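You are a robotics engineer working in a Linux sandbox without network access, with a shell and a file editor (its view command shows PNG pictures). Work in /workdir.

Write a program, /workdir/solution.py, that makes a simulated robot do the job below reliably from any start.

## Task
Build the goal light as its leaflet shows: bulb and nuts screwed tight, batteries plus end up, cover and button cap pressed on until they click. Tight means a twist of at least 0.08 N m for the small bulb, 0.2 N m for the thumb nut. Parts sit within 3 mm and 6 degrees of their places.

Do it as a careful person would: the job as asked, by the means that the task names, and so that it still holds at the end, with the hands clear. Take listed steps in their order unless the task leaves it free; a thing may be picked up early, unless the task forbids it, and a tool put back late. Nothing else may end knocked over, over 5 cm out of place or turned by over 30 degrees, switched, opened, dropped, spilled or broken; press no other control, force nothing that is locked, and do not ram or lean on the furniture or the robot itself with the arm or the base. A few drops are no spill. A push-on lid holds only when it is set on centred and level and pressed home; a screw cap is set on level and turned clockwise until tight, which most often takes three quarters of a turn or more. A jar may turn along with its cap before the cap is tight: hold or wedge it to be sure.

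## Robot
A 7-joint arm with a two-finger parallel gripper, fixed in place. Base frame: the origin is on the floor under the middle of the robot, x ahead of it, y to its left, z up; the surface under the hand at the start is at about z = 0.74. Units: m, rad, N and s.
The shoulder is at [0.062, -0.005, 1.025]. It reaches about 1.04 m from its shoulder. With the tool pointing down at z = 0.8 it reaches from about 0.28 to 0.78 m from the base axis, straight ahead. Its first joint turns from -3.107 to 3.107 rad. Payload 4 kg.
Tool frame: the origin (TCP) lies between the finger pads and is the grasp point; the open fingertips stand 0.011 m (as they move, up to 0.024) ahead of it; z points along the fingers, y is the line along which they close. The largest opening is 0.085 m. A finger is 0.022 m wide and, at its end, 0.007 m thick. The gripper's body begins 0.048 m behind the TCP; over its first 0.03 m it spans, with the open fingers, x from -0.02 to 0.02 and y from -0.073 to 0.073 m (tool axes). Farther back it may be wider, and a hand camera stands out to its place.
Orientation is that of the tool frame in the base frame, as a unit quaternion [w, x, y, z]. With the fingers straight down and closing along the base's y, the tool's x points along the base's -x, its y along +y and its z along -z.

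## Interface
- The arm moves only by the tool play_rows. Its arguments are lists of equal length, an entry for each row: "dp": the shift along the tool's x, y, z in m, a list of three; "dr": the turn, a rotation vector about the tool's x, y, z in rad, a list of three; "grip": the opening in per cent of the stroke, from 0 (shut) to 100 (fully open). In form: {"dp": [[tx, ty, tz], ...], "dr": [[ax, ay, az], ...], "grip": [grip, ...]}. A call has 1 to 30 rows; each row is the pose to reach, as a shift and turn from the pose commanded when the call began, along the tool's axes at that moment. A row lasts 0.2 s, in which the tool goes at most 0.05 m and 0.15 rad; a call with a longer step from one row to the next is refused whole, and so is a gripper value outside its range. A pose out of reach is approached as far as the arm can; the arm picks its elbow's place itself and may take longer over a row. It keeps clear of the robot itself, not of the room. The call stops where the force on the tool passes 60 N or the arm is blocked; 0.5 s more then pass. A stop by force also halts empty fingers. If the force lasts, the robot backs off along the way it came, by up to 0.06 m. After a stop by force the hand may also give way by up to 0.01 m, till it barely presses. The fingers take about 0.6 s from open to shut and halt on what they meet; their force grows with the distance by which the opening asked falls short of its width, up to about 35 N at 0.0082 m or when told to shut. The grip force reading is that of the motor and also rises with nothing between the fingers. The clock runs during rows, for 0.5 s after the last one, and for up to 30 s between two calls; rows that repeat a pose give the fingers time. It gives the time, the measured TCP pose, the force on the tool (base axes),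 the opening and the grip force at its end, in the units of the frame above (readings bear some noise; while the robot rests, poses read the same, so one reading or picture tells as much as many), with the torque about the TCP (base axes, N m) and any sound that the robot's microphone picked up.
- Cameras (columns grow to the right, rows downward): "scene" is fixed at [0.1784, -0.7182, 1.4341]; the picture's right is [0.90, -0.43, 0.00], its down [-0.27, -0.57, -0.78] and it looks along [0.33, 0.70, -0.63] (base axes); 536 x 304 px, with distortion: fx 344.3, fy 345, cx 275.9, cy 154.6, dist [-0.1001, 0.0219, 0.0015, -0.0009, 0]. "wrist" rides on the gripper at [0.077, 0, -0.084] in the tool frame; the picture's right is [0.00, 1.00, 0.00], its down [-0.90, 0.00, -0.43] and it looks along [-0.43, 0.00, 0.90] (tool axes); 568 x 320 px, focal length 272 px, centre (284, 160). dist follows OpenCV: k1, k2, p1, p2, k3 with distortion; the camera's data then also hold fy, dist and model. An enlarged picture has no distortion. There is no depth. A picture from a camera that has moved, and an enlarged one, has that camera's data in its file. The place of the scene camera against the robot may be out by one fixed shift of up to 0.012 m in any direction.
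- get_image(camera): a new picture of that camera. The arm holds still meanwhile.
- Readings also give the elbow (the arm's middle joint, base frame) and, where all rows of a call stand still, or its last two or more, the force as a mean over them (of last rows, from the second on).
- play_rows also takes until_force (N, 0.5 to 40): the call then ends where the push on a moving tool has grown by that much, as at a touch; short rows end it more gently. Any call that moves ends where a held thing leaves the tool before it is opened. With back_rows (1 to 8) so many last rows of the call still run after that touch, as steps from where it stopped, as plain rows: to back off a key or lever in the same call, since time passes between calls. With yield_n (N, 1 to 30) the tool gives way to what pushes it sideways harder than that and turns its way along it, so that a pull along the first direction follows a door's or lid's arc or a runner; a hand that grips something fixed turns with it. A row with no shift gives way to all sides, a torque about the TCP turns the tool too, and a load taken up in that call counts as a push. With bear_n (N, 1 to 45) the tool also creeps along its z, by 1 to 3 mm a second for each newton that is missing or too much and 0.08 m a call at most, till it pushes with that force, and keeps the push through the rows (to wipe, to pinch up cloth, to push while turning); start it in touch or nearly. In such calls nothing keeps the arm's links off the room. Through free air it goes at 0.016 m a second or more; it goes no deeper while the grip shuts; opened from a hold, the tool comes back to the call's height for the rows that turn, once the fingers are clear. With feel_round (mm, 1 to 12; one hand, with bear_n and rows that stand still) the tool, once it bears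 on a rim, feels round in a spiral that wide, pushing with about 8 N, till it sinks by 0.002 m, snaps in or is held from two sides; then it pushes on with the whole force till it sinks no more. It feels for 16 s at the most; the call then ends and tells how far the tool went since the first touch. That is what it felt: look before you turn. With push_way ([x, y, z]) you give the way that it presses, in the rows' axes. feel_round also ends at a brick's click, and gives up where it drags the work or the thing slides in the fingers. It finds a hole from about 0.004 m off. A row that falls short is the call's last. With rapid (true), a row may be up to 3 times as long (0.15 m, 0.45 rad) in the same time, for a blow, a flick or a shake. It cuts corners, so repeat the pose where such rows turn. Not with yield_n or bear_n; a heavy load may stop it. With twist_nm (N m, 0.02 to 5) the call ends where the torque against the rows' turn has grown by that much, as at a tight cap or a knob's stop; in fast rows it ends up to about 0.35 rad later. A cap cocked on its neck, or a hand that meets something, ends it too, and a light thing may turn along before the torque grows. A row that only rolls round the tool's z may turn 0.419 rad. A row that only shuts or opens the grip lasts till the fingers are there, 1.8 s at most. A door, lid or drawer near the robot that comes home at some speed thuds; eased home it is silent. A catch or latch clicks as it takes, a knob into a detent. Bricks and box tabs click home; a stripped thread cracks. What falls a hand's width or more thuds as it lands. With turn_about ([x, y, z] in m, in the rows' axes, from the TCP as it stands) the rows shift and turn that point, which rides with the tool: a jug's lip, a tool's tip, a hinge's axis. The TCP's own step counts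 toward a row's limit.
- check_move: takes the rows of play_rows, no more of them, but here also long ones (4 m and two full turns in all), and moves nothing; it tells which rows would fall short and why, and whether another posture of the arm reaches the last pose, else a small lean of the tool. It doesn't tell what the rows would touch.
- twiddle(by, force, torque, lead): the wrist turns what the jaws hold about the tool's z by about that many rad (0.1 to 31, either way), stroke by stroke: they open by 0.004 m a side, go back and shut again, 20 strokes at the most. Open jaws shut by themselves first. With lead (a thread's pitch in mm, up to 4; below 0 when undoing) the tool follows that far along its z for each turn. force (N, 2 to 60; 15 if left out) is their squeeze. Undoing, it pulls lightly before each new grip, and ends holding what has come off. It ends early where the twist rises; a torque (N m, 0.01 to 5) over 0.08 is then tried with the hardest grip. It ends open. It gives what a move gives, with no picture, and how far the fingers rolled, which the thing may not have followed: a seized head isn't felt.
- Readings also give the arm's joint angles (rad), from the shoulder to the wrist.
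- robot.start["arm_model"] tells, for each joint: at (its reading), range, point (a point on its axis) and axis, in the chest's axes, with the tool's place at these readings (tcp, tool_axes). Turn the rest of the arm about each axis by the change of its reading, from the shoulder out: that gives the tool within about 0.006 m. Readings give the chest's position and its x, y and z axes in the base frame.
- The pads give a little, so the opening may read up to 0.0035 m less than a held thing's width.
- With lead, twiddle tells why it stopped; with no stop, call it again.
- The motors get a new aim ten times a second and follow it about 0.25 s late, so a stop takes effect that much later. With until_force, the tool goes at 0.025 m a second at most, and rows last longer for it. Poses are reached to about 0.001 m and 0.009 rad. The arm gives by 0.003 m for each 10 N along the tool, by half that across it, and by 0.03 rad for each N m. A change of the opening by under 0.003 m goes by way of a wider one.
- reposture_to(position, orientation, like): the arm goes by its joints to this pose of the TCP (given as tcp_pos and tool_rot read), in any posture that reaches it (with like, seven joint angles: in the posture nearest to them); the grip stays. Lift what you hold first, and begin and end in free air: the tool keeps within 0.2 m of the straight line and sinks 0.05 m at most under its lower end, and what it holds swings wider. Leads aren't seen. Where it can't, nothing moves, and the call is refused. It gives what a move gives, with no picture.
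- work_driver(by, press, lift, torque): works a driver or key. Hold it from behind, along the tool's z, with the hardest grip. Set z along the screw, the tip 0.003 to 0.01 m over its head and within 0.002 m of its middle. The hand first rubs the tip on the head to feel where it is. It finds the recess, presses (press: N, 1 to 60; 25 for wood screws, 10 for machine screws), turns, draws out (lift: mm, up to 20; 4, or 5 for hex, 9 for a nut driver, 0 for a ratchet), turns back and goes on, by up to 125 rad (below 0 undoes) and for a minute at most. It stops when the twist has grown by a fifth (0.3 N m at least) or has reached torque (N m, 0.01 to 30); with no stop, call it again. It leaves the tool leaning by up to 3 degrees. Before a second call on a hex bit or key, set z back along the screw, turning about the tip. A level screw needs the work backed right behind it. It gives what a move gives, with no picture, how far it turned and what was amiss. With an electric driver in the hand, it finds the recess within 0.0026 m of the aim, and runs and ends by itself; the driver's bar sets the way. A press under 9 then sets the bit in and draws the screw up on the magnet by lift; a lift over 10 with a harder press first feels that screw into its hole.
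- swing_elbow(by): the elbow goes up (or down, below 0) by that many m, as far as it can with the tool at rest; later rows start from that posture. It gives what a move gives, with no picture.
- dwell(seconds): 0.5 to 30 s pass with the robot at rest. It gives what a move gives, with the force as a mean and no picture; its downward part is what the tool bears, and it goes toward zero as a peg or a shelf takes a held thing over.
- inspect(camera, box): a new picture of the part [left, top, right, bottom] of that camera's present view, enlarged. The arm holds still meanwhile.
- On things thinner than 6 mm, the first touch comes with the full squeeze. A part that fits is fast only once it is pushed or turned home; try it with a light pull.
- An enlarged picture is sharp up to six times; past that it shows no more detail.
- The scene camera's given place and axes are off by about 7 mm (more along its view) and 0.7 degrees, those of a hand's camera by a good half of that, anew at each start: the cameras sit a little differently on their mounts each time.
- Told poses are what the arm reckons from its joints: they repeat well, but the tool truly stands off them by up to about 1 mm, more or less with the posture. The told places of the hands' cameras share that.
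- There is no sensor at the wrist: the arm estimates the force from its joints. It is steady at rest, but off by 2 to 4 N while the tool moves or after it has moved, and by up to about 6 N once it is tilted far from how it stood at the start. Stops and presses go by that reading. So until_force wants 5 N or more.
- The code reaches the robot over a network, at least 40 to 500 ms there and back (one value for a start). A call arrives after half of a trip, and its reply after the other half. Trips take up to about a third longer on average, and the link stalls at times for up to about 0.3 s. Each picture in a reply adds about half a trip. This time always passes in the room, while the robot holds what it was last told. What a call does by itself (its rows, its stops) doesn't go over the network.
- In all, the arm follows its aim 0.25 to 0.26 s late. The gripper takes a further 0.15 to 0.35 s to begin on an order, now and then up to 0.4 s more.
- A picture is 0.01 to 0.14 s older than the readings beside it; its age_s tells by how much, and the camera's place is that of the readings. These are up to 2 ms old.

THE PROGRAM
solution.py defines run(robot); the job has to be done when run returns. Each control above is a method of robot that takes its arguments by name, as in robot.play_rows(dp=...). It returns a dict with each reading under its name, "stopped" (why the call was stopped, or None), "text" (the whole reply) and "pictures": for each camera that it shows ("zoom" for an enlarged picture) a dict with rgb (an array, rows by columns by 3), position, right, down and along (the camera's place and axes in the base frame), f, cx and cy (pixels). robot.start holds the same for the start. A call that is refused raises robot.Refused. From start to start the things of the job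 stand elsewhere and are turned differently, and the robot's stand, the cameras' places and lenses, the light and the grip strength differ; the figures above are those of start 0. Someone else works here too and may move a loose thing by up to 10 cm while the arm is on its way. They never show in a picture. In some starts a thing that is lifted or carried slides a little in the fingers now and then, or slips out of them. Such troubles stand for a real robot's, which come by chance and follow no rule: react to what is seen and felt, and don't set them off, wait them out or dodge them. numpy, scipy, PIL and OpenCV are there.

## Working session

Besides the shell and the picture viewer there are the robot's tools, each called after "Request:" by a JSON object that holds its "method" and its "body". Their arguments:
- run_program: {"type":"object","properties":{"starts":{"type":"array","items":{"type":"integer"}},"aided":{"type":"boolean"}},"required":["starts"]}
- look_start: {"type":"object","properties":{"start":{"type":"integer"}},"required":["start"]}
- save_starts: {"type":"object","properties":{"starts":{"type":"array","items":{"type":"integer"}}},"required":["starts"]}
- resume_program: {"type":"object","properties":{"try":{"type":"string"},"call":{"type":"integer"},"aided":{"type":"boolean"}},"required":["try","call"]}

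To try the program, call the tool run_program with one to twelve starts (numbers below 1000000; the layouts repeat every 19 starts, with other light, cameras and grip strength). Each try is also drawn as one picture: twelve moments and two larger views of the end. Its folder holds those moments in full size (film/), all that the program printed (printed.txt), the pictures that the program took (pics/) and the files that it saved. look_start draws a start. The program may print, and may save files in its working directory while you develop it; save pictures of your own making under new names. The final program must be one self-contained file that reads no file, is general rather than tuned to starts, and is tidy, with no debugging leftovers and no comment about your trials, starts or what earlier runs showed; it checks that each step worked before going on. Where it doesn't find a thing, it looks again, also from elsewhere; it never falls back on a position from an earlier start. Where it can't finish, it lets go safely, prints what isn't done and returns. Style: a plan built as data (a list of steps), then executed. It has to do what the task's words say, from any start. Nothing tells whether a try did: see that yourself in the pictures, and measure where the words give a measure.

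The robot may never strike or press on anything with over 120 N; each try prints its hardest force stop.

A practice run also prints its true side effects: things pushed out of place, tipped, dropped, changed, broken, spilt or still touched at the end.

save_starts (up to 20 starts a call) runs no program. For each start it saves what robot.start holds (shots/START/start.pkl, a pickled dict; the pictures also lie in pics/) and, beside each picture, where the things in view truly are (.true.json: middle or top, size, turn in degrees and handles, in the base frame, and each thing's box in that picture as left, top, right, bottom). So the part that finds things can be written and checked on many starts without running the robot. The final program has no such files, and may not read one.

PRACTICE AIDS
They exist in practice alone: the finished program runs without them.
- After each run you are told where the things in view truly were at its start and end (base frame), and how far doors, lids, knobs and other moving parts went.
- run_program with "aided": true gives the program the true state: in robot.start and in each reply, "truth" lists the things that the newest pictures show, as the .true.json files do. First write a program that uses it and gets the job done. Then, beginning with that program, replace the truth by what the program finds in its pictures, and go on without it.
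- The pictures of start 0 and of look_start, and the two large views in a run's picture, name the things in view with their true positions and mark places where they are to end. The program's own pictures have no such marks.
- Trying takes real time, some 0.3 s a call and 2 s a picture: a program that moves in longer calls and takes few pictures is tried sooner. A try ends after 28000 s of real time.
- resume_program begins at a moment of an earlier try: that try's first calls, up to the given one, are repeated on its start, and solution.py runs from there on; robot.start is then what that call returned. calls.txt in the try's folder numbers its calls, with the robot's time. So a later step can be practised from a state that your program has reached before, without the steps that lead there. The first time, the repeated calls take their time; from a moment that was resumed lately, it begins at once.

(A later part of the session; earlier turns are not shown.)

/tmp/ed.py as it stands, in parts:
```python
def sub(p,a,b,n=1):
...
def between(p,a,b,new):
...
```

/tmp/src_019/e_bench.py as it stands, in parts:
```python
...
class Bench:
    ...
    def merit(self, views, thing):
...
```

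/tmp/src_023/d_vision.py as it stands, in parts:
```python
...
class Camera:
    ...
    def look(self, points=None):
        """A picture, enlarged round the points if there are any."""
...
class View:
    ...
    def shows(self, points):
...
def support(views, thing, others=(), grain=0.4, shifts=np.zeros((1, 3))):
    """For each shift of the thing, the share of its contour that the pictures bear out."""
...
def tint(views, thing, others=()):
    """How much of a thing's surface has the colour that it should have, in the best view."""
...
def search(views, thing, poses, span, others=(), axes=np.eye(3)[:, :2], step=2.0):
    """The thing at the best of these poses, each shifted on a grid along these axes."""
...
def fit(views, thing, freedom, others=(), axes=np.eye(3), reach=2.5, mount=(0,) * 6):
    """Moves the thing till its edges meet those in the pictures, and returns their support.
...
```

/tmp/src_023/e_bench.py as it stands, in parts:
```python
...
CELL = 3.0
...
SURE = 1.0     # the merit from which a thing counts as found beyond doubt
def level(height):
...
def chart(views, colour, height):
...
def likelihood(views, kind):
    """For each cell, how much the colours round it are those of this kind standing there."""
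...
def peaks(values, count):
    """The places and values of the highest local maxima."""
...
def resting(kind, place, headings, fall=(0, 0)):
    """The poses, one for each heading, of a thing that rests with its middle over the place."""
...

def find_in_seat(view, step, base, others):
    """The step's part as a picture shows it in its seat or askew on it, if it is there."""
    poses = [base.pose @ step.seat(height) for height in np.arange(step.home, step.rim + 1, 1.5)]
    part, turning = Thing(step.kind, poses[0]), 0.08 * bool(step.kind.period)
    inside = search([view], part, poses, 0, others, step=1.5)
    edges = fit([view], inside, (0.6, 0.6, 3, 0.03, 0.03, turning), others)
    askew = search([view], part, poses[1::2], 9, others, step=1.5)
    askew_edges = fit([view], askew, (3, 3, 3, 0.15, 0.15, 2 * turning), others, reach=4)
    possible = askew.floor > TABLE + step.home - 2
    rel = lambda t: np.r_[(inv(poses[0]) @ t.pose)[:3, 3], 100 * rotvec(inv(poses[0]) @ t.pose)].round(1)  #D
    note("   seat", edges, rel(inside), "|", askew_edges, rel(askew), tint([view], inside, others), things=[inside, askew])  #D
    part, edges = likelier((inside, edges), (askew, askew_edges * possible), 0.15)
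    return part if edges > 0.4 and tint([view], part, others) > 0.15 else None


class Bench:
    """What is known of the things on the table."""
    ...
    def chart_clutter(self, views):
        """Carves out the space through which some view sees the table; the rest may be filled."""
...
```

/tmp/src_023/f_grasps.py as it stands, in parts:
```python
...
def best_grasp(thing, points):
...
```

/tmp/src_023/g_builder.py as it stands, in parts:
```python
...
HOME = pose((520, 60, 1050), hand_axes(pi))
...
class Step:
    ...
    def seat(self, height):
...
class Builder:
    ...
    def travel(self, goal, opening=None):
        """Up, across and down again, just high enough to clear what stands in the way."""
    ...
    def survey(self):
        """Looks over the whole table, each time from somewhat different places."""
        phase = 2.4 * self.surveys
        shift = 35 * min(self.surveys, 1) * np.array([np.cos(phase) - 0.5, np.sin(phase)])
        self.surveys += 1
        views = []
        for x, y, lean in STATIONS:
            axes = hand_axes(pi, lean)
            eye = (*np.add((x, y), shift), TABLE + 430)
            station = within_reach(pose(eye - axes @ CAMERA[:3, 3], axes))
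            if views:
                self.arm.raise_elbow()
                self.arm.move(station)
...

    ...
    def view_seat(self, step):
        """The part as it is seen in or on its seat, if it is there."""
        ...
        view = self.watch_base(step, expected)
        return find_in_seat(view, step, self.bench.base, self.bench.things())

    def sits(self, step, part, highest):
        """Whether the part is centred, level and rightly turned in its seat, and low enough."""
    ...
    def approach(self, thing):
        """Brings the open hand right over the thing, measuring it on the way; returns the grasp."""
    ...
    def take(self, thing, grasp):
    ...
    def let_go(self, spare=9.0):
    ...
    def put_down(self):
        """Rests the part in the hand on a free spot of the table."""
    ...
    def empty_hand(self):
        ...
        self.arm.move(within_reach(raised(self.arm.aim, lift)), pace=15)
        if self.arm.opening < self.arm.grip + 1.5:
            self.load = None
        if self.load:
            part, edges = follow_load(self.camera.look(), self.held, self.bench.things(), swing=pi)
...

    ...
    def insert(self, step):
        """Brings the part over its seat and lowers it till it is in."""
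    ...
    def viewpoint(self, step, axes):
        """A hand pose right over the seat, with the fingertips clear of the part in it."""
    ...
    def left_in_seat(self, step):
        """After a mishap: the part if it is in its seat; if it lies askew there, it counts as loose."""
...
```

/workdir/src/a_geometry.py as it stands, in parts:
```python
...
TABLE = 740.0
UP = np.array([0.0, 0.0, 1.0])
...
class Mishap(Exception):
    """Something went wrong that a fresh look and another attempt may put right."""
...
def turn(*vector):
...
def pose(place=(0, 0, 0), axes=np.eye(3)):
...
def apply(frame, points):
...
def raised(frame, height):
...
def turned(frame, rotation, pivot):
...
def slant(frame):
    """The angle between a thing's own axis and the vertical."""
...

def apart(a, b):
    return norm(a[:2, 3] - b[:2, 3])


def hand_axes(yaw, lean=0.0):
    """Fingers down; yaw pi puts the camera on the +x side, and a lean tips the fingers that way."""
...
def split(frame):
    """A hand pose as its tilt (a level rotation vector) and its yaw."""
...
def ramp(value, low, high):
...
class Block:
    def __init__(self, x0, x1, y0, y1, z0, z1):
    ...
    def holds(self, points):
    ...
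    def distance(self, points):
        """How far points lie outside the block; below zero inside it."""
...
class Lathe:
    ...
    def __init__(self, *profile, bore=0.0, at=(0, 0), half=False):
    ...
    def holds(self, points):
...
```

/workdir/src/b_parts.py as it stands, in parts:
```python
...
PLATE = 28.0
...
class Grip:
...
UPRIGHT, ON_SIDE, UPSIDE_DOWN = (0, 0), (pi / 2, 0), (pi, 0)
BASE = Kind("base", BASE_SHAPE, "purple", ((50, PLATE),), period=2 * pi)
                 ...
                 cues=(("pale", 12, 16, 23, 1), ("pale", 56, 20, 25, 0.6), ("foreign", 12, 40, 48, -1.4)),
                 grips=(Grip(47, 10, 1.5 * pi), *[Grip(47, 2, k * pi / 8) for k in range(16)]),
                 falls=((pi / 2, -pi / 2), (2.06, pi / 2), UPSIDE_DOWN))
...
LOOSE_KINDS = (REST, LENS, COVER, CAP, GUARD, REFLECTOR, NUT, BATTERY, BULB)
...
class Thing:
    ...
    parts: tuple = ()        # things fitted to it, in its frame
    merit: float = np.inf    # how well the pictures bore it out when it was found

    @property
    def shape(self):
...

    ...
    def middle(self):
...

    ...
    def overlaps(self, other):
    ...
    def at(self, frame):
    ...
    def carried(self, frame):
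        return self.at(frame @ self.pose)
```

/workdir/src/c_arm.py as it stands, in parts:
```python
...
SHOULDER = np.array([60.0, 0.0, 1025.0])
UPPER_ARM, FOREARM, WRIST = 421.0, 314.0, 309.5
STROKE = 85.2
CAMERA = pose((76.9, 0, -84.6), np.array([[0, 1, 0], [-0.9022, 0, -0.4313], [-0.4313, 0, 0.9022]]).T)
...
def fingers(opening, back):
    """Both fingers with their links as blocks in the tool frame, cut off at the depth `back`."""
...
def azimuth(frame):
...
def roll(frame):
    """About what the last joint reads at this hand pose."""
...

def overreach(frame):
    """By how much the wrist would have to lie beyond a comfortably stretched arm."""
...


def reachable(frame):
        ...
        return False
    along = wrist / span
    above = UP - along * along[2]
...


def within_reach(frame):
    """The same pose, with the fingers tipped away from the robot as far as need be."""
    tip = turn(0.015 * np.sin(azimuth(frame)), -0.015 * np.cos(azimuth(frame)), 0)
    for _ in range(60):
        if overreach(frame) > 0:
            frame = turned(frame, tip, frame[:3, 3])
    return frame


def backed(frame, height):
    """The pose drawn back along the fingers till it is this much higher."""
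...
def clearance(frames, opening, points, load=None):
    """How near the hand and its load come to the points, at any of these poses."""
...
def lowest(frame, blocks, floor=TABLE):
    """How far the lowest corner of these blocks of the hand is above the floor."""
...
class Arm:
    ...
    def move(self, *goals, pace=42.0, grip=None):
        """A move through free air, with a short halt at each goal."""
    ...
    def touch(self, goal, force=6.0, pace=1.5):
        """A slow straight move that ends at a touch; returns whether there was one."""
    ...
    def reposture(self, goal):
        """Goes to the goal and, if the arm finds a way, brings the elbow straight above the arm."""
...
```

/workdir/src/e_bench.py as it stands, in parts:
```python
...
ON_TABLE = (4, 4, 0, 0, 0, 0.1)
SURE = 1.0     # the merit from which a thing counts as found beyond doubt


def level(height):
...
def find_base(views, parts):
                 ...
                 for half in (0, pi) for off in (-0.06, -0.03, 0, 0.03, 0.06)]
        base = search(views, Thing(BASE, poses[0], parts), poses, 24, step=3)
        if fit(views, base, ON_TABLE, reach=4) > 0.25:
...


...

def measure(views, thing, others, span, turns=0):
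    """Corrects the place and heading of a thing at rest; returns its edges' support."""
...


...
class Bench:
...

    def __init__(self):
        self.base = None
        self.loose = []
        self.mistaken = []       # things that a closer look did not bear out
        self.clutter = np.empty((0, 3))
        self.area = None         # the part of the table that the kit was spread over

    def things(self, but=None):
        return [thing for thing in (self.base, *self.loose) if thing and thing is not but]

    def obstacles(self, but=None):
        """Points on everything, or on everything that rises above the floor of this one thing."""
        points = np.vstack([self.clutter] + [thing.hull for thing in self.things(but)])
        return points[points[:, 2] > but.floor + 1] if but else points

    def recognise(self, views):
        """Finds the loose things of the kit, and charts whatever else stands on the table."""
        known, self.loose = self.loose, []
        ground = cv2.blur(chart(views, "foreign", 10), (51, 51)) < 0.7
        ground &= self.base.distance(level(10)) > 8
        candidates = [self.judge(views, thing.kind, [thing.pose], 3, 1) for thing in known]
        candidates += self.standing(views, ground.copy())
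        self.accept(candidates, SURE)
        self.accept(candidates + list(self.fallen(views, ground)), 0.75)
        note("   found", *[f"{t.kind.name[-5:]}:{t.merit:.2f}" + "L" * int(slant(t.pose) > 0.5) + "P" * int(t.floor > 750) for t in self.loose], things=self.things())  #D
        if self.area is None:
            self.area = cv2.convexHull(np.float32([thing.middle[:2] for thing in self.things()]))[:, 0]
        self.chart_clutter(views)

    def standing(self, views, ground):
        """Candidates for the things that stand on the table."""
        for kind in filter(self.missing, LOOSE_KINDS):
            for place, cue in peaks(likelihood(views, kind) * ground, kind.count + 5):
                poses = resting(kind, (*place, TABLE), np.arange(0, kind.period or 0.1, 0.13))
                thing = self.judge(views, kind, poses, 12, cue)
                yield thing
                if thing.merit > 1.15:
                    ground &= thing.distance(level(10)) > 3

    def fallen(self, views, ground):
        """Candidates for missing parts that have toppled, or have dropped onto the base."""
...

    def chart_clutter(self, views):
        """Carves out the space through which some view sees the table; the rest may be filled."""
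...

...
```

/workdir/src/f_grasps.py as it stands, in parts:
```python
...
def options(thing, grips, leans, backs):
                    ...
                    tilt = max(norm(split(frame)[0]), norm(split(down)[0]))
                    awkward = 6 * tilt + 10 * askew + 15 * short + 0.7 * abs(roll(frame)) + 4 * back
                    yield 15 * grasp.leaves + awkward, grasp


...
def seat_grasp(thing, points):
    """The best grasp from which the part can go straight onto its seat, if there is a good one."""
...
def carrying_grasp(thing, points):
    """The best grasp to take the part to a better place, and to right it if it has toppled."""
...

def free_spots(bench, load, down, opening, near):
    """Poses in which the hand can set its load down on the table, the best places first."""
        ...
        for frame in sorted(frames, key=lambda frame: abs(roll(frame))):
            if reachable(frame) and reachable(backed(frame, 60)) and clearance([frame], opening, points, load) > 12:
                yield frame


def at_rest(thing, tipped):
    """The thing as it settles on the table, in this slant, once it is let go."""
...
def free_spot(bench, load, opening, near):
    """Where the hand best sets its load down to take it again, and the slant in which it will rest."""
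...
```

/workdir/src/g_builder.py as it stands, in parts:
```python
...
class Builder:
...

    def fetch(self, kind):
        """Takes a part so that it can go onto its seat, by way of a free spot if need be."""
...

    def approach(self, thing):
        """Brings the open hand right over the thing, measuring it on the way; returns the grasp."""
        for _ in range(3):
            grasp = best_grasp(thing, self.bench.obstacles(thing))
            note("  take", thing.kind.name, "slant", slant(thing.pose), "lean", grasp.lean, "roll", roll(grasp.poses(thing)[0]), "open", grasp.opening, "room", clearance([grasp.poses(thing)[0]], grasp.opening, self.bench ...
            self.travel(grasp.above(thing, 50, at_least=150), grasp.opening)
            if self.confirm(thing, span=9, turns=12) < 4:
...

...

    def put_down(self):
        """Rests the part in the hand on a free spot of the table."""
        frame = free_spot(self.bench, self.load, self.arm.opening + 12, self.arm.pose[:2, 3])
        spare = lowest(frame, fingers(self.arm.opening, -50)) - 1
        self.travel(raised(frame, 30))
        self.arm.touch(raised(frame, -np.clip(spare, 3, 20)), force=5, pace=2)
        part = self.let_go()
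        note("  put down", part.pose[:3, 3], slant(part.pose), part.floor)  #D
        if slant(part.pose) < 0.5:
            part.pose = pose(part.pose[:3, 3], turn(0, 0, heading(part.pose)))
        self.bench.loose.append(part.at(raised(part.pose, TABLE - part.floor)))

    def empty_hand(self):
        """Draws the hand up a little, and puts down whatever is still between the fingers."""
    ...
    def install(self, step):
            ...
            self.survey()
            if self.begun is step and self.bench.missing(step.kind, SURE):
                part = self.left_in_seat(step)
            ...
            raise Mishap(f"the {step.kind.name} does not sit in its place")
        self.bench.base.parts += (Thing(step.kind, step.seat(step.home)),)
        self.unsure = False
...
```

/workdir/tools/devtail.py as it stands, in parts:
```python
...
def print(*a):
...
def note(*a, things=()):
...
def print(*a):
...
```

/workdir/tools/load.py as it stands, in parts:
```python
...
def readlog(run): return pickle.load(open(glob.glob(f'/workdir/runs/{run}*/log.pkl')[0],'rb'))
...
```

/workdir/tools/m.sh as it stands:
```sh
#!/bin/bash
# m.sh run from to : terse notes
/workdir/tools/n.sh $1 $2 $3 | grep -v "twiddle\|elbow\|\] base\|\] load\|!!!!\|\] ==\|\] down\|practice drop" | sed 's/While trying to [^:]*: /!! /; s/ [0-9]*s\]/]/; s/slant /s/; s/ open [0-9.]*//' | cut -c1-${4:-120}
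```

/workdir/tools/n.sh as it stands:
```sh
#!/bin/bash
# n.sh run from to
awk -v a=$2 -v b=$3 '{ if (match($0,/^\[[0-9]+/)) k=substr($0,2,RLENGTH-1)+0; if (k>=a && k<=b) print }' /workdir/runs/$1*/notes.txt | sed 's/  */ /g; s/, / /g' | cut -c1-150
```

```bash
cd /workdir; cat > /tmp/e.py <<'E'
from ed import *
sub('src/b_parts.py','''    merit: float = np.inf    # how well the pictures bore it out when it was found
''','''    merit: float = 0.0       # how well the pictures bore it out when it was found
    sure: bool = False       # whether it is beyond doubt what it is and which way up
''')
sub('src/b_parts.py','''grips=(Grip(47, 10, 1.5 * pi), *[Grip(47, 2, k * pi / 8) for k in range(16)]),''','''grips=(Grip(47, 10, 1.5 * pi), *[Grip(47, 2, k * pi / 8) for k in range(16)],
                        Grip(47, 22), Grip(47, 22, pi)),''')
sub('src/e_bench.py','Thing(BASE, poses[0], parts)','Thing(BASE, poses[0], parts, sure=True)')
sub('src/e_bench.py','''def measure(views''','''def postures(kind, place, falls):
    """Batches of poses over the place: one for each of these ways to rest and each half circle."""
    for fall in falls:
        span = 2 * pi if 0 < fall[0] < pi else kind.period or 0.01
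        headings = np.arange(0, span, min(0.16, 8 / kind.shape.size))
        for batch in np.array_split(headings, ceil(span / pi)):
            yield resting(kind, place, batch, fall)


def leaning(views, thing, others):
    """The thing tipped and shifted freely, step by step, for as long as it fits the pictures better."""
    for step in (3, 3, 3, 3, 2, 2, 1.5):
        angle = 2 * step / thing.shape.size
        swings = np.vstack([np.zeros(3), np.eye(3), -np.eye(3)])
        poses = [turned(thing.pose, turn(*angle * swing), thing.middle) for swing in swings]
        thing = search(views, thing, poses, 2 * step, others, np.eye(3), step)
    fit(views, thing, (3, 3, 3, 0.1, 0.1, 0.1), others)
    return thing.at(raised(thing.pose, max(TABLE - thing.floor, 0)))


def measure(views''')
between('src/e_bench.py','    def __init__(self):\n        self.base = None','    def chart_clutter','''    def __init__(self):
        self.base = None
        self.loose = []
        self.leads = []          # things that may be there, the likeliest first
        self.mistaken = []       # things that a closer look did not bear out
        self.clutter = np.empty((0, 3))
        self.area = None         # the part of the table that the kit was spread over

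    def things(self, but=None):
        return [thing for thing in (self.base, *self.loose) if thing and thing is not but]

    def obstacles(self, but=None):
        """Points on everything, or on everything that rises above the floor of this one thing."""
        points = np.vstack([self.clutter] + [thing.hull for thing in self.things(but)])
        return points[points[:, 2] > but.floor + 1] if but else points

    def missing(self, kind):
        """How many of this kind are not known for sure."""
        return kind.count - sum(thing.kind is kind and thing.sure for thing in (*self.base.parts, *self.loose))

    def recognise(self, views):
        """Finds the loose things of the kit, and charts whatever else stands on the table.

        At first they all stand upright; one that later shows up in a new place is only a lead.
        """
        known, self.loose = [thing for thing in self.loose if thing.sure], []
        ground = cv2.blur(chart(views, "foreign", 10), (51, 51)) < 0.7
        ground &= self.base.distance(level(10)) > 8
        self.accept([self.judge(views, thing.kind, [thing.pose], 3) for thing in known], sure=True)
        self.leads = list(self.standing(views, ground.copy()))
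        if self.area is None:
            self.accept(self.leads, sure=True)
        self.leads = sorted(self.leads + list(self.fallen(views, ground)), key=lambda thing: -thing.merit)
        self.accept(self.leads, sure=False)
        note("   found", *[f"{t.kind.name[-5:]}:{t.merit:.2f}" + "?" * (not t.sure) + f"L{slant(t.pose):.1f}" * int(slant(t.pose) > 0.5) + "P" * int(t.floor > 750) for t in self.loose], things=self.things())  #D
        if self.area is None:
            self.area = cv2.convexHull(np.float32([thing.middle[:2] for thing in self.things()]))[:, 0]
        self.chart_clutter(views)

    def standing(self, views, ground):
        """Candidates for the things that stand on the table."""
        for kind in filter(self.missing, LOOSE_KINDS):
            for place, cue in peaks(likelihood(views, kind) * ground, kind.count + 5):
                poses = resting(kind, (*place, TABLE), np.arange(0, kind.period or 0.1, 0.13))
                thing = self.judge(views, kind, poses, 12, cue)
                yield thing
                if thing.merit > 1.15:
                    ground &= thing.distance(level(10)) > 3

    def fallen(self, views, ground):
        """Candidates for missing parts that have toppled, or have dropped onto the base."""
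        plate = (self.base.distance(level(10)) < 0) & ~self.base.holds(level(PLATE + 4))
        for thing in self.loose:
            ground &= thing.distance(level(10)) > 5
        for kind in filter(self.missing, LOOSE_KINDS):
            size = int(max(kind.shape.height, 24) / CELL)
            for floor, region in ((0, ground), (PLATE, plate)):
                shares = np.minimum(*[chart(views, name, floor + 15) for name in (kind.colour, "foreign")])
                blobs = cv2.blur(shares * region, (size, size)) - 1.5 * cv2.blur(shares, (2 * size, 2 * size))
                for place, cue in peaks(3 * blobs, 4):
                    for poses in postures(kind, (*place, TABLE + floor), (UPRIGHT, *kind.falls)):
                        yield self.judge(views, kind, poses, 21, cue)

    def judge(self, views, kind, poses, span, cue=1.0):
        """The thing that fits best near these poses, with its merit."""
        thing, others = Thing(kind, poses[0]), self.things()
        views = [view for view in views if view.shows(thing.hull).mean() > 0.3]
        thing = search(views, thing, poses, span, others, step=3)
        measure(views, thing, others, span=0)
        return self.rate(views, thing, cue)

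    def rate(self, views, thing, cue=1.0):
        """The thing with the merit of its edges, its colour and its place."""
        others = self.things()
        edges, colour = support(views, thing, others)[0], tint(views, thing, others)
        looks = edges + 0.4 * ramp(colour, 0.03, 0.35) + 0.1 * (colour - 0.7) + 0.2 * min(cue, 1)
        doubts = sum(wrong.kind is thing.kind and apart(wrong, thing) < 20 for wrong in self.mistaken)
        remote = ramp(apart(thing, self.base), 420, 600)
        clash = any(thing.overlaps(other) or other.distance(thing.middle) < 3 * (other is not self.base) - 99 * (other is self.base) for other in others)
        return replace(thing, merit=looks - 0.15 * doubts - 0.2 * remote - clash)

    def accept(self, candidates, sure):
        for thing in sorted(candidates, key=lambda thing: -thing.merit):
            alone = all(other.distance(thing.middle) > 3 and not thing.overlaps(other) for other in self.loose)
            wanted = thing.kind.count > sum(other.kind is thing.kind for other in (*self.base.parts, *self.loose))
            if thing.merit > (SURE if sure else LIKELY) and alone and wanted:
                self.loose.append(replace(thing, sure=sure))

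    def identify(self, views, lead):
        """Makes out from close views whether the part is near the lead, and how it rests or leans."""
        kind, place = lead.kind, lead.middle[:2]
        self.leads = [other for other in self.leads if other.kind is not kind or apart(other, lead) > 25]
        self.loose = [other for other in self.loose
                      if other.sure or (other.kind is not kind and apart(other, lead) > 25)]
        floors = {0, round(lead.floor - TABLE), PLATE * (self.base.distance(lead.middle) < 10)}
        rests = sorted((self.judge(views, kind, poses, 21) for floor in floors
                        for poses in postures(kind, (*place, TABLE + floor), (UPRIGHT, *kind.falls))),
                       key=lambda thing: -thing.merit)
        leans = [self.rate(views, leaning(views, thing, self.things())) for thing in (lead, *rests[:4])]
        thing = max(rests[0], *leans, key=lambda thing: thing.merit + 0.08 * (thing is rests[0]))
        desc = lambda t: f"{t.merit:.2f}/s{slant(t.pose):.2f}/z{t.floor - TABLE:.0f}"  #D
        note("   identify", kind.name, thing.middle, *map(desc, rests[:4]), "|", *map(desc, leans), things=[thing, lead])  #D
        if thing.merit > SURE:
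            self.loose.append(replace(thing, sure=True))
            self.clutter = self.clutter[thing.distance(self.clutter * (1, 1, 0) + UP * thing.middle[2]) > 12]
        else:
            self.mistaken.append(lead)

''')
sub('src/e_bench.py',"clash = any(thing.overlaps(other) or other.distance(thing.middle) < 3 * (other is not self.base) - 99 * (other is self.base) for other in others)","clash = any(thing.overlaps(other) for other in others)")
sub('src/e_bench.py','''SURE = 1.0     # the merit from which a thing counts as found beyond doubt
''','''SURE = 1.0     # the merit from which a thing counts as found
LIKELY = 0.75  # the merit from which the hand keeps clear of it
''')
sub('src/a_geometry.py','''def apart(a, b):
    return norm(a[:2, 3] - b[:2, 3])


''','')
sub('src/b_parts.py','''        return self.at(frame @ self.pose)
''','''        return self.at(frame @ self.pose)


def apart(thing, other):
    return norm((thing.middle - other.middle)[:2])
''')
sub('src/c_arm.py','''def within_reach(frame):
    """The same pose, with the fingers tipped away from the robot as far as need be."""''','''def within_reach(frame, ahead=0.0):
    """The pose tipped, about a point this far ahead of it, till the wrist is near enough to the robot."""''')
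sub('src/c_arm.py','''            frame = turned(frame, tip, frame[:3, 3])''','''            frame = turned(frame, tip, apply(frame, (0, 0, ahead)))''')
sub('src/f_grasps.py','''def free_spots(''','''def outlooks(thing, points):
    """Hand poses from which the camera sees the thing closely, from up to three sides."""
    for side in (-2, 0, 2):
        for away, lean in product(thing.shape.size + np.array([120, 180, 240, 300]), (-0.3, 0)):
            axes = hand_axes(azimuth(thing.pose) + pi + side, lean)
            frame = within_reach(pose(thing.middle, axes) @ pose((0, 0, -away)), away)
            if reachable(frame) and clearance([frame], STROKE, points) > 30:
                yield frame
                break


def free_spots(''')
between('src/g_builder.py','    def fetch(self','    def approach','''    def examine(self, lead):
        """Looks at a lead from close by and from several sides."""
        reach = lead.shape.size + 20
        around, views = lead.middle + Block(*[-reach, reach] * 3).corners * (1, 1, 0.5), []
        for frame in outlooks(lead, self.bench.obstacles()):
            self.travel(frame, STROKE)
            views.append(self.camera.look(around))
        self.bench.identify(views, lead)

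    def find(self, kind):
        """The nearest loose part of this kind, once the best leads on any missing one are followed up."""
        bench = self.bench
        for _ in range(3):
            lead = next((lead for lead in bench.leads if lead.kind is kind and lead.merit > 0.3), None)
            if lead and bench.missing(kind):
                self.examine(lead)
        choice = [thing for thing in bench.loose if thing.kind is kind and thing.sure]
        if not choice:
            raise Mishap(f"no {kind.name} is to be seen")
        return min(choice, key=lambda thing: apart(thing, bench.base))

    def fetch(self, kind):
        """Takes a part so that it can go onto its seat, by way of a free spot if need be."""
        for _ in range(6):
            thing = self.find(kind)
            thing.sure = False
            grasp = self.approach(thing)
            self.take(thing, grasp)
            if grasp.direct:
                return
            self.put_down()
        raise Mishap(f"the {kind.name} could not be stood within easy reach")

''')
sub('src/g_builder.py','''            grasp = best_grasp(thing, self.bench.obstacles(thing))
''','''            points = self.bench.obstacles(thing)
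            grasp = seat_grasp(thing, points) or carrying_grasp(thing, points)
            if not grasp:
                raise Mishap(f"there is no way to take hold of the {thing.kind.name}")
''')
between('src/g_builder.py','            note("  take"','            self.travel(grasp.above','''            note("  take", thing.kind.name, "slant", slant(thing.pose), "tilt", norm(split(grasp.poses(thing)[0])[0]), "roll", roll(grasp.poses(thing)[0]), "w", grasp.grip.width, "open", grasp.opening, "back", grasp.back, "room", grasp.room, "leaves", grasp.leaves, "direct" * grasp.direct)  #D
''')
between('src/g_builder.py','    def put_down(self','    def empty_hand','''    def put_down(self):
        """Rests the part in the hand on a free spot of the table."""
        frame, tipped = free_spot(self.bench, self.load, self.arm.opening + 12, self.arm.pose[:2, 3])
        spare = lowest(frame, fingers(self.arm.opening, -50)) - 1
        self.travel(raised(frame, 30))
        self.arm.touch(raised(frame, -np.clip(spare, 3, 20)), force=5, pace=2)
        part = self.let_go()
        note("  put down", part.pose[:3, 3], slant(part.pose), part.floor)  #D
        part = replace(at_rest(part, tipped), merit=SURE, sure=slant(part.pose) < 0.1)
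        self.bench.loose.append(part)
        self.bench.leads.insert(0, part)

''')
sub('src/g_builder.py','self.bench.missing(step.kind, SURE)','self.bench.missing(step.kind)')
sub('src/g_builder.py','(Thing(step.kind, step.seat(step.home)),)','(Thing(step.kind, step.seat(step.home), sure=True),)')
E
tools/py /tmp/e.py; grep -n "apart(" src/*.py | head -20; grep -n "left_in_seat" -A14 src/g_builder.py | head -20; tools/m.sh 023_start17 0 2000 | head -70
```

```text
src/b_parts.py:176:def apart(thing, other):
src/e_bench.py:247:        doubts = sum(wrong.kind is thing.kind and apart(wrong, thing) < 20 for wrong in self.mistaken)
src/e_bench.py:248:        remote = ramp(apart(thing, self.base), 420, 600)
src/e_bench.py:262:        self.leads = [other for other in self.leads if other.kind is not kind or apart(other, lead) > 25]
src/e_bench.py:264:                      if other.sure or (other.kind is not kind and apart(other, lead) > 25)]
src/g_builder.py:174:        return min(choice, key=lambda thing: apart(thing, bench.base))
336:    def left_in_seat(self, step):
337-        """After a mishap: the part if it is in its seat; if it lies askew there, it counts as loose."""
338-        grip = step.kind.grips[0]
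339-        axes = (self.bench.base.pose @ step.seat(0))[:3, :3] @ hand_axes(grip.yaw)
340-        self.travel(self.viewpoint(step, axes), min(grip.width + 18, STROKE))
341-        known, self.bench.loose = self.bench.loose, []
342-        part = self.view_seat(step)
343-        self.bench.loose = [thing for thing in known if not part or part.distance(thing.middle) > 0]
344-        if part and self.sits(step, part, step.entry):
345-            return part
346-        self.bench.loose += [part] * bool(part)
347-        return None
348-
349-    def install(self, step):
350-        part = None
--
355:                part = self.left_in_seat(step)
356-        self.unsure = True
357-        if not part:
358-            self.fetch(step.kind)
[27] calibrated True [670.08 184.85] [-4.36 0.23 1.23]
[27] found lens:1.46 n cap:1.45 cover:1.36 b nut:1.35 rest:1.29 b nut:1.26 ector:1.23 ttery:1.20 bulb:1.18 ttery:1.14 gu
[27] take bulb s0.0 lean 0 roll -0.01 room 23.19 direct
[30] confirm bulb [564.59 211.7] 0.72 0.52
[33] confirm bulb [564.75 211.74] 0.73 0.16
[36] closed 27.7 [0.05 0.26 -0.4]
[39] DROP at [669.9 184.5 855.3] ['heard: thud']
[54] found n cap:1.51 lens:1.47 rest:1.46 cover:1.39 b nut:1.35 b nut:1.33 ector:1.22 guard:1.22 ttery:1.14 ttery:1.12 b
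[57] seat 0.16 [0.0 -0.0 -2.8 -0.9 -0.9 -0.0] | 0.47 [-6.6 -0.8 2.9 -0.6 -1.9 -0.0] 0.4300000071525574
[57] take bulb s0.02 lean 0 roll -0.02 room 11.99 direct
[60] confirm bulb [679.26 188.94] 0.55 7.49
[60] take bulb s0.02 lean 0 roll -0.15 room 12.71 direct
[63] confirm bulb [680.83 187.09] 0.64 2.43
[66] confirm bulb [686.44 186.76] 0.41 5.61
[69] closed 21.6 [0.09 -0.16 -0.1]
!! the fingers did not close on the bulb.
[84] found n cap:1.52 lens:1.50 rest:1.39 cover:1.35 b nut:1.35 b nut:1.31 ector:1.24 guard:1.17 ttery:1.14 ttery:1.10 b
[87] seat 0.18 [0.1 -0.0 -2.9 -0.6 -1.0 -0.0] | 0.44 [-6.2 -0.7 4.4 -0.7 -4.7 0.1] 0.4300000071525574
[87] take bulb s0.05 lean 0 roll -0.68 room 14.08 direct
[90] confirm bulb [679.16 182.65] 0.46 11.08
[90] take bulb s0.05 lean 0 roll -1.32 room 13.75 direct
[93] confirm bulb [676.66 176.67] 0.44 6.48
[93] take bulb s0.05 lean 0 roll 1.3 room 13.21 direct
[97] confirm bulb [670.17 186.58] 0.26 11.85
!! no bulb is where one was expected.
[111] found n cap:1.49 lens:1.47 rest:1.43 cover:1.42 b nut:1.37 b nut:1.29 ector:1.26 ttery:1.21 guard:1.18 ttery:1.13 
[111] take bulb s1.31 lean -0.7 roll -0.58 room 15.93 
[114] confirm bulb [830.57 138.52] 0.71 0.5
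[117] confirm bulb [830.62 137.97] 0.67 0.56
[120] closed 28.0 [-0.26 0.07 0.17]
[125] put down [540.3 78.15 740.76] 0.0 740.76
[125] take bulb s0.0 lean 0 roll -0.29 room 17.29 direct
[128] confirm bulb [539.77 78.26] 0.71 0.54
[131] confirm bulb [539.48 78.6] 0.75 0.45
[134] closed 27.7 [0.32 -0.4 -0.5]
[161] seat 0.64 [-0.0 0.0 0.5 0.3 0.2 0.0] | 0.64 [-0.1 0.0 0.5 0.3 0.3 -0.0] 0.7599999904632568
[161] take reflector s0.0 lean 0 roll -1.77 room 40.0 direct
[164] confirm reflector [496.54 158.26] 0.77 10.23
[164] take reflector s0.0 lean 0 roll -1.34 room 40.0 direct
[167] confirm reflector [496.28 157.97] 0.75 0.78
[170] confirm reflector [497.02 157.84] 0.76 0.86
[173] closed 46.8 [0.18 0.06 0.0]
[175] DROP at [497.1 157.7 873.8] []
[190] found n cap:1.51 rest:1.46 lens:1.45 cover:1.37 b nut:1.33 b nut:1.33 guard:1.19 ttery:1.18 ttery:1.10 ector:0.94L
[193] seat 0.18 [0.2 0.5 13.4 2.2 -1.3 0.0] | 0.42 [-1.1 15.2 23.1 4.4 2.2 -0.2] 0.20000000298023224
[193] take reflector s1.57 lean -1.6 roll -1.27 room 34.28 
[196] confirm reflector [449.85 225.29] 0.38 8.27
!! no reflector is where one was expected.
[211] found lens:1.48 n cap:1.47 cover:1.39 rest:1.39 b nut:1.36 b nut:1.32 ttery:1.24 ttery:1.23 guard:1.14 ector:0.92
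[214] seat 0.19 [-0.3 0.7 13.6 3.0 -0.1 -0.0] | 0.42 [-1.0 15.0 22.2 4.6 2.1 0.9] 0.1599999964237213
[214] take reflector s0.0 lean 0 roll -1.58 room 4.4 direct
[217] confirm reflector [446.75 229.64] 0.28 16.57
!! no reflector is where one was expected.
[234] found n cap:1.52 rest:1.47 lens:1.44 cover:1.41 b nut:1.33 b nut:1.28 guard:1.20 ttery:1.16 ttery:1.11 ector:0.93L
[237] seat 0.17 [-0.0 0.8 13.5 3.2 0.6 0.0] | 0.42 [-0.7 15.2 23.2 3.8 0.0 -2.5] 0.2199999988079071
[237] take reflector s1.57 lean 0.8 roll -1.34 room 31.99 
[240] confirm reflector [409.86 262.65] 0.29 2.21
!! no reflector is where one was expected.
[254] found n cap:1.50 lens:1.47 rest:1.41 b nut:1.36 cover:1.36 b nut:1.30 ttery:1.21 guard:1.16 ttery:1.10
[257] seat 0.17 [0.2 0.6 13.0 2.5 -0.5 0.0] | 0.43 [-0.8 15.0 22.2 3.1 1.3 -7.0] 0.20000000298023224
!! no reflector is to be seen.
[273] found n cap:1.46 lens:1.46 rest:1.39 cover:1.38 b nut:1.30 b nut:1.29 ttery:1.21 guard:1.19 ttery:1.15
[276] seat 0.19 [-0.9 0.8 14.2 3.0 2.9 0.1] | 0.42 [-0.7 15.4 23.6 4.8 1.9 -6.6] 0.20999999344348907
!! no reflector is to be seen.
[292] found n cap:1.52 rest:1.47 lens:1.46 cover:1.39 b nut:1.34 b nut:1.34 guard:1.22 ttery:1.18 ttery:1.12 ector:0.81L
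[295] seat 0.17 [0.3 0.5 12.9 2.5 -0.2 -0.0] | 0.41 [-0.6 15.1 21.9 4.6 -0.2 -3.3] 0.20000000298023224
!! there is no way to take hold of the reflector.
[311] found n cap:1.51 lens:1.48 b nut:1.40 rest:1.39 cover:1.38 b nut:1.28 ttery:1.16 guard:1.16 ttery:1.14 ector:0.85L
[314] seat 0.2 [-0.9 0.9 14.2 3.3 1.7 -0.1] | 0.42 [-0.8 14.9 21.8 3.9 0.2 -0.6] 0.2199999988079071
[314] take reflector s1.57 lean 0.8 roll -1.74 room 40.0 
```

```bash
cd /workdir; cat > /tmp/b.py <<'E'
from load import *
for run in ('023_start17','023_start18','023_start38','023_start39'):
    log=readlog(run); prev=None; n=0
    q2=[(o['joint angles'][1],i) for i,(name,kw,o) in enumerate(log) if isinstance(o,dict) and 'joint angles' in o]
    print(run,sorted(q2)[:3])
    fl=[i for i,(name,kw,o) in enumerate(log) if isinstance(o,dict) and 'joint angles' in o and abs(o['joint angles'][2])>1.6]
    if fl:
        for i in range(fl[0]-14,fl[0]+6):
            name,kw,o=log[i]
            if isinstance(o,dict) and 'joint angles' in o: print(i,name,np.round(o['tcp_pos'],2),np.round(o['joint angles'],2),np.round(o['elbow'],2))
E
tools/py /tmp/b.py
```

```text
023_start17 [(-0.15, 595), (-0.007, 346), (0.002, 179)]
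023_start18 [(-1.009, 974), (-1.009, 975), (-1.009, 1029)]
828 play_rows [ 0.44 -0.15  1.08] [ 0.29  0.2   0.86  1.6  -0.22  1.32  0.61] [0.15 0.02 1.44]
830 swing_elbow [ 0.44 -0.15  1.08] [ 0.29  0.2   0.86  1.6  -0.22  1.31  0.6 ] [0.15 0.02 1.44]
831 play_rows [ 0.69 -0.13  1.06] [ 0.16  0.56  0.75  1.25 -0.63  1.1   0.62] [0.29 0.03 1.38]
833 swing_elbow [ 0.69 -0.13  1.06] [-0.15  0.5   0.19  1.24 -0.25  1.    0.38] [ 0.26 -0.04  1.39]
834 play_rows [0.68 0.14 1.06] [ 0.42  0.5   0.24  1.24 -0.02  0.97 -0.22] [0.25 0.08 1.39]
836 play_rows [0.68 0.41 1.06] [ 0.76  0.91  0.27  0.48  0.04  1.41 -0.62] [0.31 0.22 1.28]
838 play_rows [0.44 0.41 1.08] [ 0.98  0.56  0.23  1.02 -0.04  1.5  -0.78] [0.19 0.18 1.38]
840 play_rows [0.44 0.41 1.08] [ 0.98  0.56  0.23  1.02 -0.04  1.5  -0.78] [0.19 0.18 1.38]
841 play_rows [0.29 0.29 0.86] [ 2.42  1.66  1.86  2.37 -1.32  0.98 -0.12] [-0.25  0.28  0.98]
843 play_rows [0.29 0.29 0.92] [ 2.41  1.53  2.01  2.33 -1.15  1.   -0.1 ] [-0.24  0.29  1.03]
844 play_rows [0.29 0.29 1.08] [ 2.4   1.27  2.33  2.07 -0.79  1.15 -0.1 ] [-0.23  0.28  1.15]
845 swing_elbow [0.29 0.29 1.08] [ 2.69  0.82  1.96  2.08 -0.15  0.79 -0.83] [-0.21  0.15  1.31]
846 play_rows [0.39 0.09 1.08] [ 1.65  0.47  1.95  1.79 -0.47  1.42  0.36] [0.06 0.2  1.4 ]
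023_start38 [(-0.014, 418), (0.01, 225), (0.016, 363)]
023_start39 [(-0.768, 0), (-0.016, 948), (-0.009, 805)]
```

```bash
cd /workdir; cat > /tmp/b.py <<'E'
from load import *
def P(o):
    w,x,y,z=o['tool_rot']; return pose(1e3*np.array(o['tcp_pos']),Rotation.from_quat((x,y,z,w)).as_matrix())
log=readlog('023_start18')
for i in (840,841,843,844):
    f=P(log[i][2]); w=apply(f,(0,0,-WRIST)); print(i,f[:3,3],split(f),w,norm(w-SHOULDER),reachable(f),log[i][2]['stopped'])
# how the arm's joints behave against the span, all logs
rows=[]
for d in sorted(glob.glob('runs/02[123]_*')):
    log=readlog(d[5:])
    for i,(n,kw,o) in enumerate(log):
        if n=='play_rows' and isinstance(o,dict):
            f=P(o); w=apply(f,(0,0,-WRIST))-SHOULDER
            rows.append((norm(w),np.hypot(*w[:2]),*o['joint angles'],o['elbow'][2],int(d[-2:].strip('t')),i))
R=np.array(rows); R=R[~((R[:,-2]==18)&(R[:,-1]>841))]
print(R[R[:,0].argsort()[:12]]); print(R[(-abs(R[:,4])).argsort()[:8]]);print(R[(-abs(R[:,7])).argsort()[:5]])
print(readlog('023_start18')[0][2]['arm_model'])
E
tools/py /tmp/b.py; tools/m.sh 023_start18 835 850
```

```text
840 [ 443.2  409.6 1076.8] (array([ 0.  , -0.12,  0.  ]), -3.1355806476500323) [ 406.74  408.87 1384.14] 645.2799017991659 True None
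841 [294.1 287.7 858.5] (array([-0.05, -0.87,  0.  ]), 3.0820076399339458) [  57.59  301.49 1057.65] 303.25832889074394 True None
843 [294.4 289.  919.1] (array([-0.05, -0.87,  0.  ]), 3.082073295744279) [  58.4   302.2  1118.89] 316.4566757279211 True None
844 [ 294.5  288.6 1077. ] (array([-0.05, -0.87,  0.  ]), 3.082073295744279) [  58.5   301.8  1276.79] 393.04844876442866 True None
[[292.83 269.94   0.58   0.34   0.43   2.38   1.07   0.31  -1.99   1.42  14.   143.  ]
 [292.83 269.94   0.58   0.34   0.43   2.38   1.07   0.31  -1.99   1.42  14.   144.  ]
 [296.41 295.69  -1.47   0.92  -0.91   2.34  -0.65   0.17   2.23   1.28  38.   660.  ]
 [297.85 295.53  -1.45   1.13  -0.87   2.34  -0.62  -0.     2.32   1.21  38.   657.  ]
 [298.13 295.83  -1.45   1.13  -0.87   2.34  -0.62   0.     2.32   1.21  38.   658.  ]
 [298.59 298.45  -1.52   0.99  -0.83   2.33  -0.62   0.16   2.32   1.26  38.   656.  ]
 [299.1  299.1   -1.54   0.95  -0.82   2.33  -0.61   0.22   2.32   1.27  38.   654.  ]
 [301.03 269.63   0.53   0.27   0.35   2.35   0.95   0.4   -1.85   1.43  14.   142.  ]
 [303.26 301.5    2.42   1.66   1.86   2.37  -1.32   0.98  -0.12   0.98  18.   841.  ]
 [313.94 239.4    0.35   0.03   0.04   2.31   0.49   0.33  -0.74   1.45  17.   592.  ]
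 [314.02 309.85  -0.15   0.57   0.05   2.31  -0.1    0.27   0.15   1.38  11.   419.  ]
 [314.08 238.64   0.35   0.02   0.04   2.3    0.48   0.33  -0.72   1.45  17.   594.  ]]
[[303.26 301.5    2.42   1.66   1.86   2.37  -1.32   0.98  -0.12   0.98  18.   841.  ]
 [649.61 646.57   1.49   1.42   1.51   1.02  -0.55   1.36  -1.35   1.08  39.    83.  ]
 [647.92 646.91   1.5    1.57   1.48   1.03  -0.63   1.28  -1.44   1.02  39.    80.  ]
 [650.58 647.05   1.49   1.61   1.45   1.01  -0.64   1.26  -1.48   1.    39.    81.  ]
 [650.24 646.55   1.49   1.61   1.45   1.01  -0.64   1.25  -1.48   1.    39.    82.  ]
 [565.46 557.31  -0.4    1.24  -1.32   1.38   0.56   0.84  -2.19   1.17  11.   185.  ]
 [512.99 363.98  -0.72   0.35  -1.27   1.59   0.33   1.45   2.29   1.42   4.    72.  ]
 [558.03 558.02  -0.39   1.4   -1.26   1.41   0.67   0.72  -2.13   1.1   11.   182.  ]]
[[654.71 594.51   0.11   0.73   0.14   0.96  -0.65   2.    -0.85   1.34  17.   242.  ]
 [713.38 711.93   0.95   1.3    0.26   0.5    0.03   1.98   0.45   1.14  17.   370.  ]
 [712.05 712.03   0.96   1.36   0.26   0.51   0.01   1.9    0.43   1.11  17.   368.  ]
 [610.69 606.06   0.94   1.18   1.13   1.22  -0.33   1.9   -2.21   1.18  38.   143.  ]
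 [716.07 712.6    0.98   1.28   0.27   0.47   0.     1.89   0.39   1.15  17.   364.  ]]
{'at': [-0.46583, 0.42708, -1.11544, 1.55055, 0.38676, 1.40604, 2.46406], 'range': [[-3.05433, 3.05433], [-2.19911, 2.19911], [-3.05433, 3.05433], [0.03491, 2.53073], [-3.05433, 3.05433], [-2.04204, 2.04204], [-3.05433, 3.05433]], 'point': [[0.06, 0.0, -0.1284], [0.0576, -0.0048, 0.0], [0.1326, -0.0496, 0.1915], [0.207, -0.0839, 0.3853], [0.3638, 0.0499, 0.3536], [0.4451, 0.1155, 0.3363], [0.445, 0.1157, 0.1688]], 'axis': [[0.0, 0.0, 1.0], [0.4492, 0.8934, 0.0], [-0.37, 0.186, -0.9102], [-0.5328, 0.7601, 0.372], [-0.7684, -0.6187, 0.1636], [-0.6272, 0.7789, -0.0002], [-0.0004, -0.0001, 1.0]], 'slides': [False, False, False, False, False, False, False], 'tcp': [0.4451, 0.1157, 0.0268], 'tool_axes': [[-1.0, -0.0003, -0.0004], [-0.0003, 1.0, 0.0001], [0.0004, 0.0001, -1.0]]}
[839] found n cap:1.49 cover:1.38 rest:1.21 bulb:0.97L guard:0.88L ttery:0.76L
[839] take battery s1.57 lean -0.7 roll -0.74 room 14.63 
[842] confirm battery [470.96 281.98] 0.28 10.56
!! no battery is where one was expected.
```

```bash
cd /workdir; cat > /tmp/e.py <<'E'
from ed import *
between('src/c_arm.py','def overreach(','    along = wrist','''def stretch(frame):
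    """How far the wrist lies from the shoulder at this hand pose."""
    return norm(apply(frame, (0, 0, -WRIST)) - SHOULDER)


def reachable(frame):
    wrist, span = apply(frame, (0, 0, -WRIST)) - SHOULDER, stretch(frame)
    if not FOLDED < span <= STRETCHED or abs(roll(frame)) > 2.8:
        return False
''')
sub('src/c_arm.py','if overreach(frame) > 0:','if stretch(frame) > STRETCHED:')
sub('src/c_arm.py','STROKE = 85.2','FOLDED, STRETCHED = 290.0, 718.0    # the wrist stays between these distances from the shoulder\nSTROKE = 85.2')
sub('src/f_grasps.py','''                    awkward = 6 * tilt + 10 * askew + 15 * short + 0.7 * abs(roll(frame)) + 4 * back
                    yield 15 * grasp.leaves + awkward, grasp
''','''                    folded = ramp(stretch(backed(frame, 100)), FOLDED + 80, FOLDED)
                    awkward = 6 * tilt + 10 * askew + 15 * short + 0.7 * abs(roll(frame)) + 4 * back
                    yield 15 * grasp.leaves + 25 * folded + awkward, grasp
''')
sub('src/f_grasps.py','''            if reachable(frame) and reachable(backed(frame, 60)) and clearance([frame], opening, points, load) > 12:
''','''            if (reachable(frame) and FOLDED + 60 < stretch(backed(frame, 60)) < STRETCHED
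                    and clearance([frame], opening, points, load) > 12):
''')
sub('src/f_grasps.py','''            if reachable(frame) and clearance([frame], STROKE, points) > 30:''','''            if reachable(frame) and stretch(frame) > FOLDED + 50 and clearance([frame], STROKE, points) > 30:''')
sub('src/g_builder.py','''shift = 35 * min(self.surveys, 1) * np.array([np.cos(phase) - 0.5, np.sin(phase)])''','''shift = min(self.surveys, 1) * np.array([20 * np.cos(phase), 35 * np.sin(phase)])''')
sub('src/g_builder.py','''        if self.arm.opening < self.arm.grip + 1.5:
            self.load = None
''','''        if abs(self.arm.joints[2]) > 1.6:
            self.arm.move(within_reach(raised(self.arm.aim, TABLE + 350 - self.arm.aim[2, 3])))
            self.arm.reposture(raised(HOME, 40))
        if self.arm.opening < self.arm.grip + 1.5:
            self.load = None
''')
between('src/g_builder.py','    def left_in_seat','    def install','''    def left_in_seat(self, step):
        """After a mishap: the part if it is in its seat; if not, it may yet lie on top of it."""
        bench, grip = self.bench, step.kind.grips[0]
        axes = (bench.base.pose @ step.seat(0))[:3, :3] @ hand_axes(grip.yaw)
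        self.travel(self.viewpoint(step, axes), min(grip.width + 18, STROKE))
        part = self.view_seat(step)
        if part and self.sits(step, part, step.entry):
            bench.loose = [thing for thing in bench.loose if thing.sure or apart(thing, part) > 25]
            return part
        on_top = Thing(step.kind, bench.base.pose @ step.seat(step.rim), merit=0.5)
        bench.leads.append(replace(part, merit=LIKELY) if part else on_top)
        return None

''')
sub('src/g_builder.py','''        return find_in_seat(view, step, self.bench.base, self.bench.things())''','''        return find_in_seat(view, step, self.bench.base)''')
sub('src/e_bench.py','def find_in_seat(view, step, base, others):','def find_in_seat(view, step, base):')
sub('src/e_bench.py','''    part, turning = Thing(step.kind, poses[0]), 0.08 * bool(step.kind.period)''','''    part, others, turning = Thing(step.kind, poses[0]), [base], 0.08 * bool(step.kind.period)''')
sub('src/g_builder.py','''            lead = next((lead for lead in bench.leads if lead.kind is kind and lead.merit > 0.3), None)
            if lead and bench.missing(kind):
                self.examine(lead)
''','''            leads = [lead for lead in bench.leads if lead.kind is kind and lead.merit > 0.3]
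            if leads and bench.missing(kind):
                self.examine(max(leads, key=lambda lead: lead.merit))
''')
sub('src/g_builder.py','''        part = replace(at_rest(part, tipped), merit=SURE, sure=slant(part.pose) < 0.1)
        self.bench.loose.append(part)
        self.bench.leads.insert(0, part)
''','''        part = replace(at_rest(part, tipped), merit=np.inf, sure=slant(part.pose) < 0.1)
        self.bench.loose.append(part)
        self.bench.leads += [] if part.sure else [part]
''')
sub('src/e_bench.py','''        self.leads = sorted(self.leads + list(self.fallen(views, ground)), key=lambda thing: -thing.merit)
''','''        self.leads += self.fallen(views, ground)
''')
sub('src/e_bench.py','# things that may be there, the likeliest first','# things that may be there')
E
tools/py /tmp/e.py; grep -n overreach src/*.py; cat > /tmp/s.py <<'E'
from data import *
import time,sys
for s in range(19,38):
    t0=time.time(); cam,V,b,T,sc=survey(s); B=Bench(); B.base=b
    import load; load.note=lambda *a,**k:None
    B.recognise(V)
    out=[]
    for t in B.loose:
        d=min([norm((p-t.middle)[:2]) for K,p,y in T if K is t.kind],default=99)
        out.append(f"{t.kind.name[-5:]}:{t.merit:.2f}"+"?"*(not t.sure)+f"!{d:.0f}"*int(d>4))
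    print(s,round(sc,2),len(B.loose),*out,round(time.time()-t0))
E
tools/py /tmp/s.py
```

```text
19 0.85 11 n cap:1.48  rest:1.47 lens:1.39 cover:1.34 b nut:1.33 b nut:1.28 ector:1.21 bulb:1.16 guard:1.13 ttery:0.84?!803 ttery:0.78? 10
20 0.84 11 n cap:1.47  rest:1.45 lens:1.43 cover:1.39 b nut:1.33 b nut:1.31 ector:1.30 bulb:1.16 ttery:1.12 guard:1.10 ttery:1.06? 16
21 0.85 11 n cap:1.43 lens:1.43  rest:1.42 cover:1.38 b nut:1.33 b nut:1.29 ector:1.20 guard:1.18 bulb:1.16 ttery:1.12 ttery:1.11 9
22 0.85 11 n cap:1.51  rest:1.41 lens:1.39 cover:1.35 b nut:1.30 ector:1.29 b nut:1.27 bulb:1.26 ttery:1.15 guard:1.12 ttery:1.10 9
23 0.85 11 n cap:1.48  rest:1.45 b nut:1.41 lens:1.37 cover:1.33 b nut:1.28 ector:1.25 ttery:1.24 bulb:1.19 guard:1.18 ttery:1.14 8
24 0.85 11 n cap:1.48  rest:1.47 cover:1.38 b nut:1.35 b nut:1.30 lens:1.29 ector:1.24 ttery:1.22 ttery:1.21 bulb:1.19 guard:1.11 9
25 0.84 11 n cap:1.46  rest:1.33 lens:1.32 b nut:1.28 cover:1.26 b nut:1.22 ttery:1.18 bulb:1.17 ector:1.11 guard:1.05 ttery:0.85?!902 9
26 0.85 11  rest:1.42 n cap:1.40 lens:1.38 cover:1.31 ector:1.31 b nut:1.28 b nut:1.26 bulb:1.25 ttery:1.16 ttery:1.08 guard:1.03 7
27 0.86 11 n cap:1.49  rest:1.47 lens:1.40 cover:1.39 b nut:1.33 b nut:1.31 ector:1.29 bulb:1.20 guard:1.16 ttery:1.12 ttery:1.11? 13
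28 0.85 11  rest:1.46 n cap:1.46 cover:1.43 b nut:1.35 lens:1.35 b nut:1.29 ector:1.27 bulb:1.19 guard:1.14 ttery:1.07 ttery:0.84?!783 11
29 0.83 11 n cap:1.47  rest:1.44 cover:1.41 lens:1.33 b nut:1.28 b nut:1.24 bulb:1.24 ector:1.24 guard:1.17 ttery:1.15 ttery:0.96? 14
30 0.86 11 n cap:1.47  rest:1.46 cover:1.39 lens:1.38 b nut:1.34 b nut:1.30 ttery:1.25 ector:1.24 bulb:1.24 guard:1.23 ttery:1.18 8
31 0.85 11 lens:1.37 cover:1.32!4  rest:1.31 b nut:1.30 n cap:1.29 ector:1.26 b nut:1.23 bulb:1.20 ttery:1.15 ttery:1.14 guard:1.13 8
32 0.83 11 n cap:1.43  rest:1.31 cover:1.28 b nut:1.22 bulb:1.18 b nut:1.16 guard:1.06 ector:1.14? lens:1.08? ttery:0.97? ttery:0.93? 26
33 0.83 11  rest:1.40 n cap:1.39 lens:1.35 cover:1.33 b nut:1.26 b nut:1.26 ector:1.22 bulb:1.18 ttery:1.12 ttery:1.12 guard:1.12 8
34 0.84 11 n cap:1.46  rest:1.44 lens:1.40 cover:1.40 b nut:1.33 ector:1.26 b nut:1.25 ttery:1.21 bulb:1.15 guard:1.15 ttery:0.98? 9
35 0.83 11 n cap:1.47  rest:1.45 cover:1.40 lens:1.39 b nut:1.34 b nut:1.31 ector:1.27 ttery:1.14 ttery:1.11 bulb:1.07 guard:1.07 9
36 0.85 11 n cap:1.44  rest:1.43 lens:1.42 b nut:1.35 cover:1.34 b nut:1.30 ector:1.25 guard:1.17 ttery:1.12 ttery:1.11 bulb:1.08 8
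37 0.84 11 n cap:1.45  rest:1.44 cover:1.40 lens:1.37 b nut:1.33 b nut:1.27 bulb:1.17 ector:1.16 guard:1.14 ttery:0.93? ttery:0.89? 9
```

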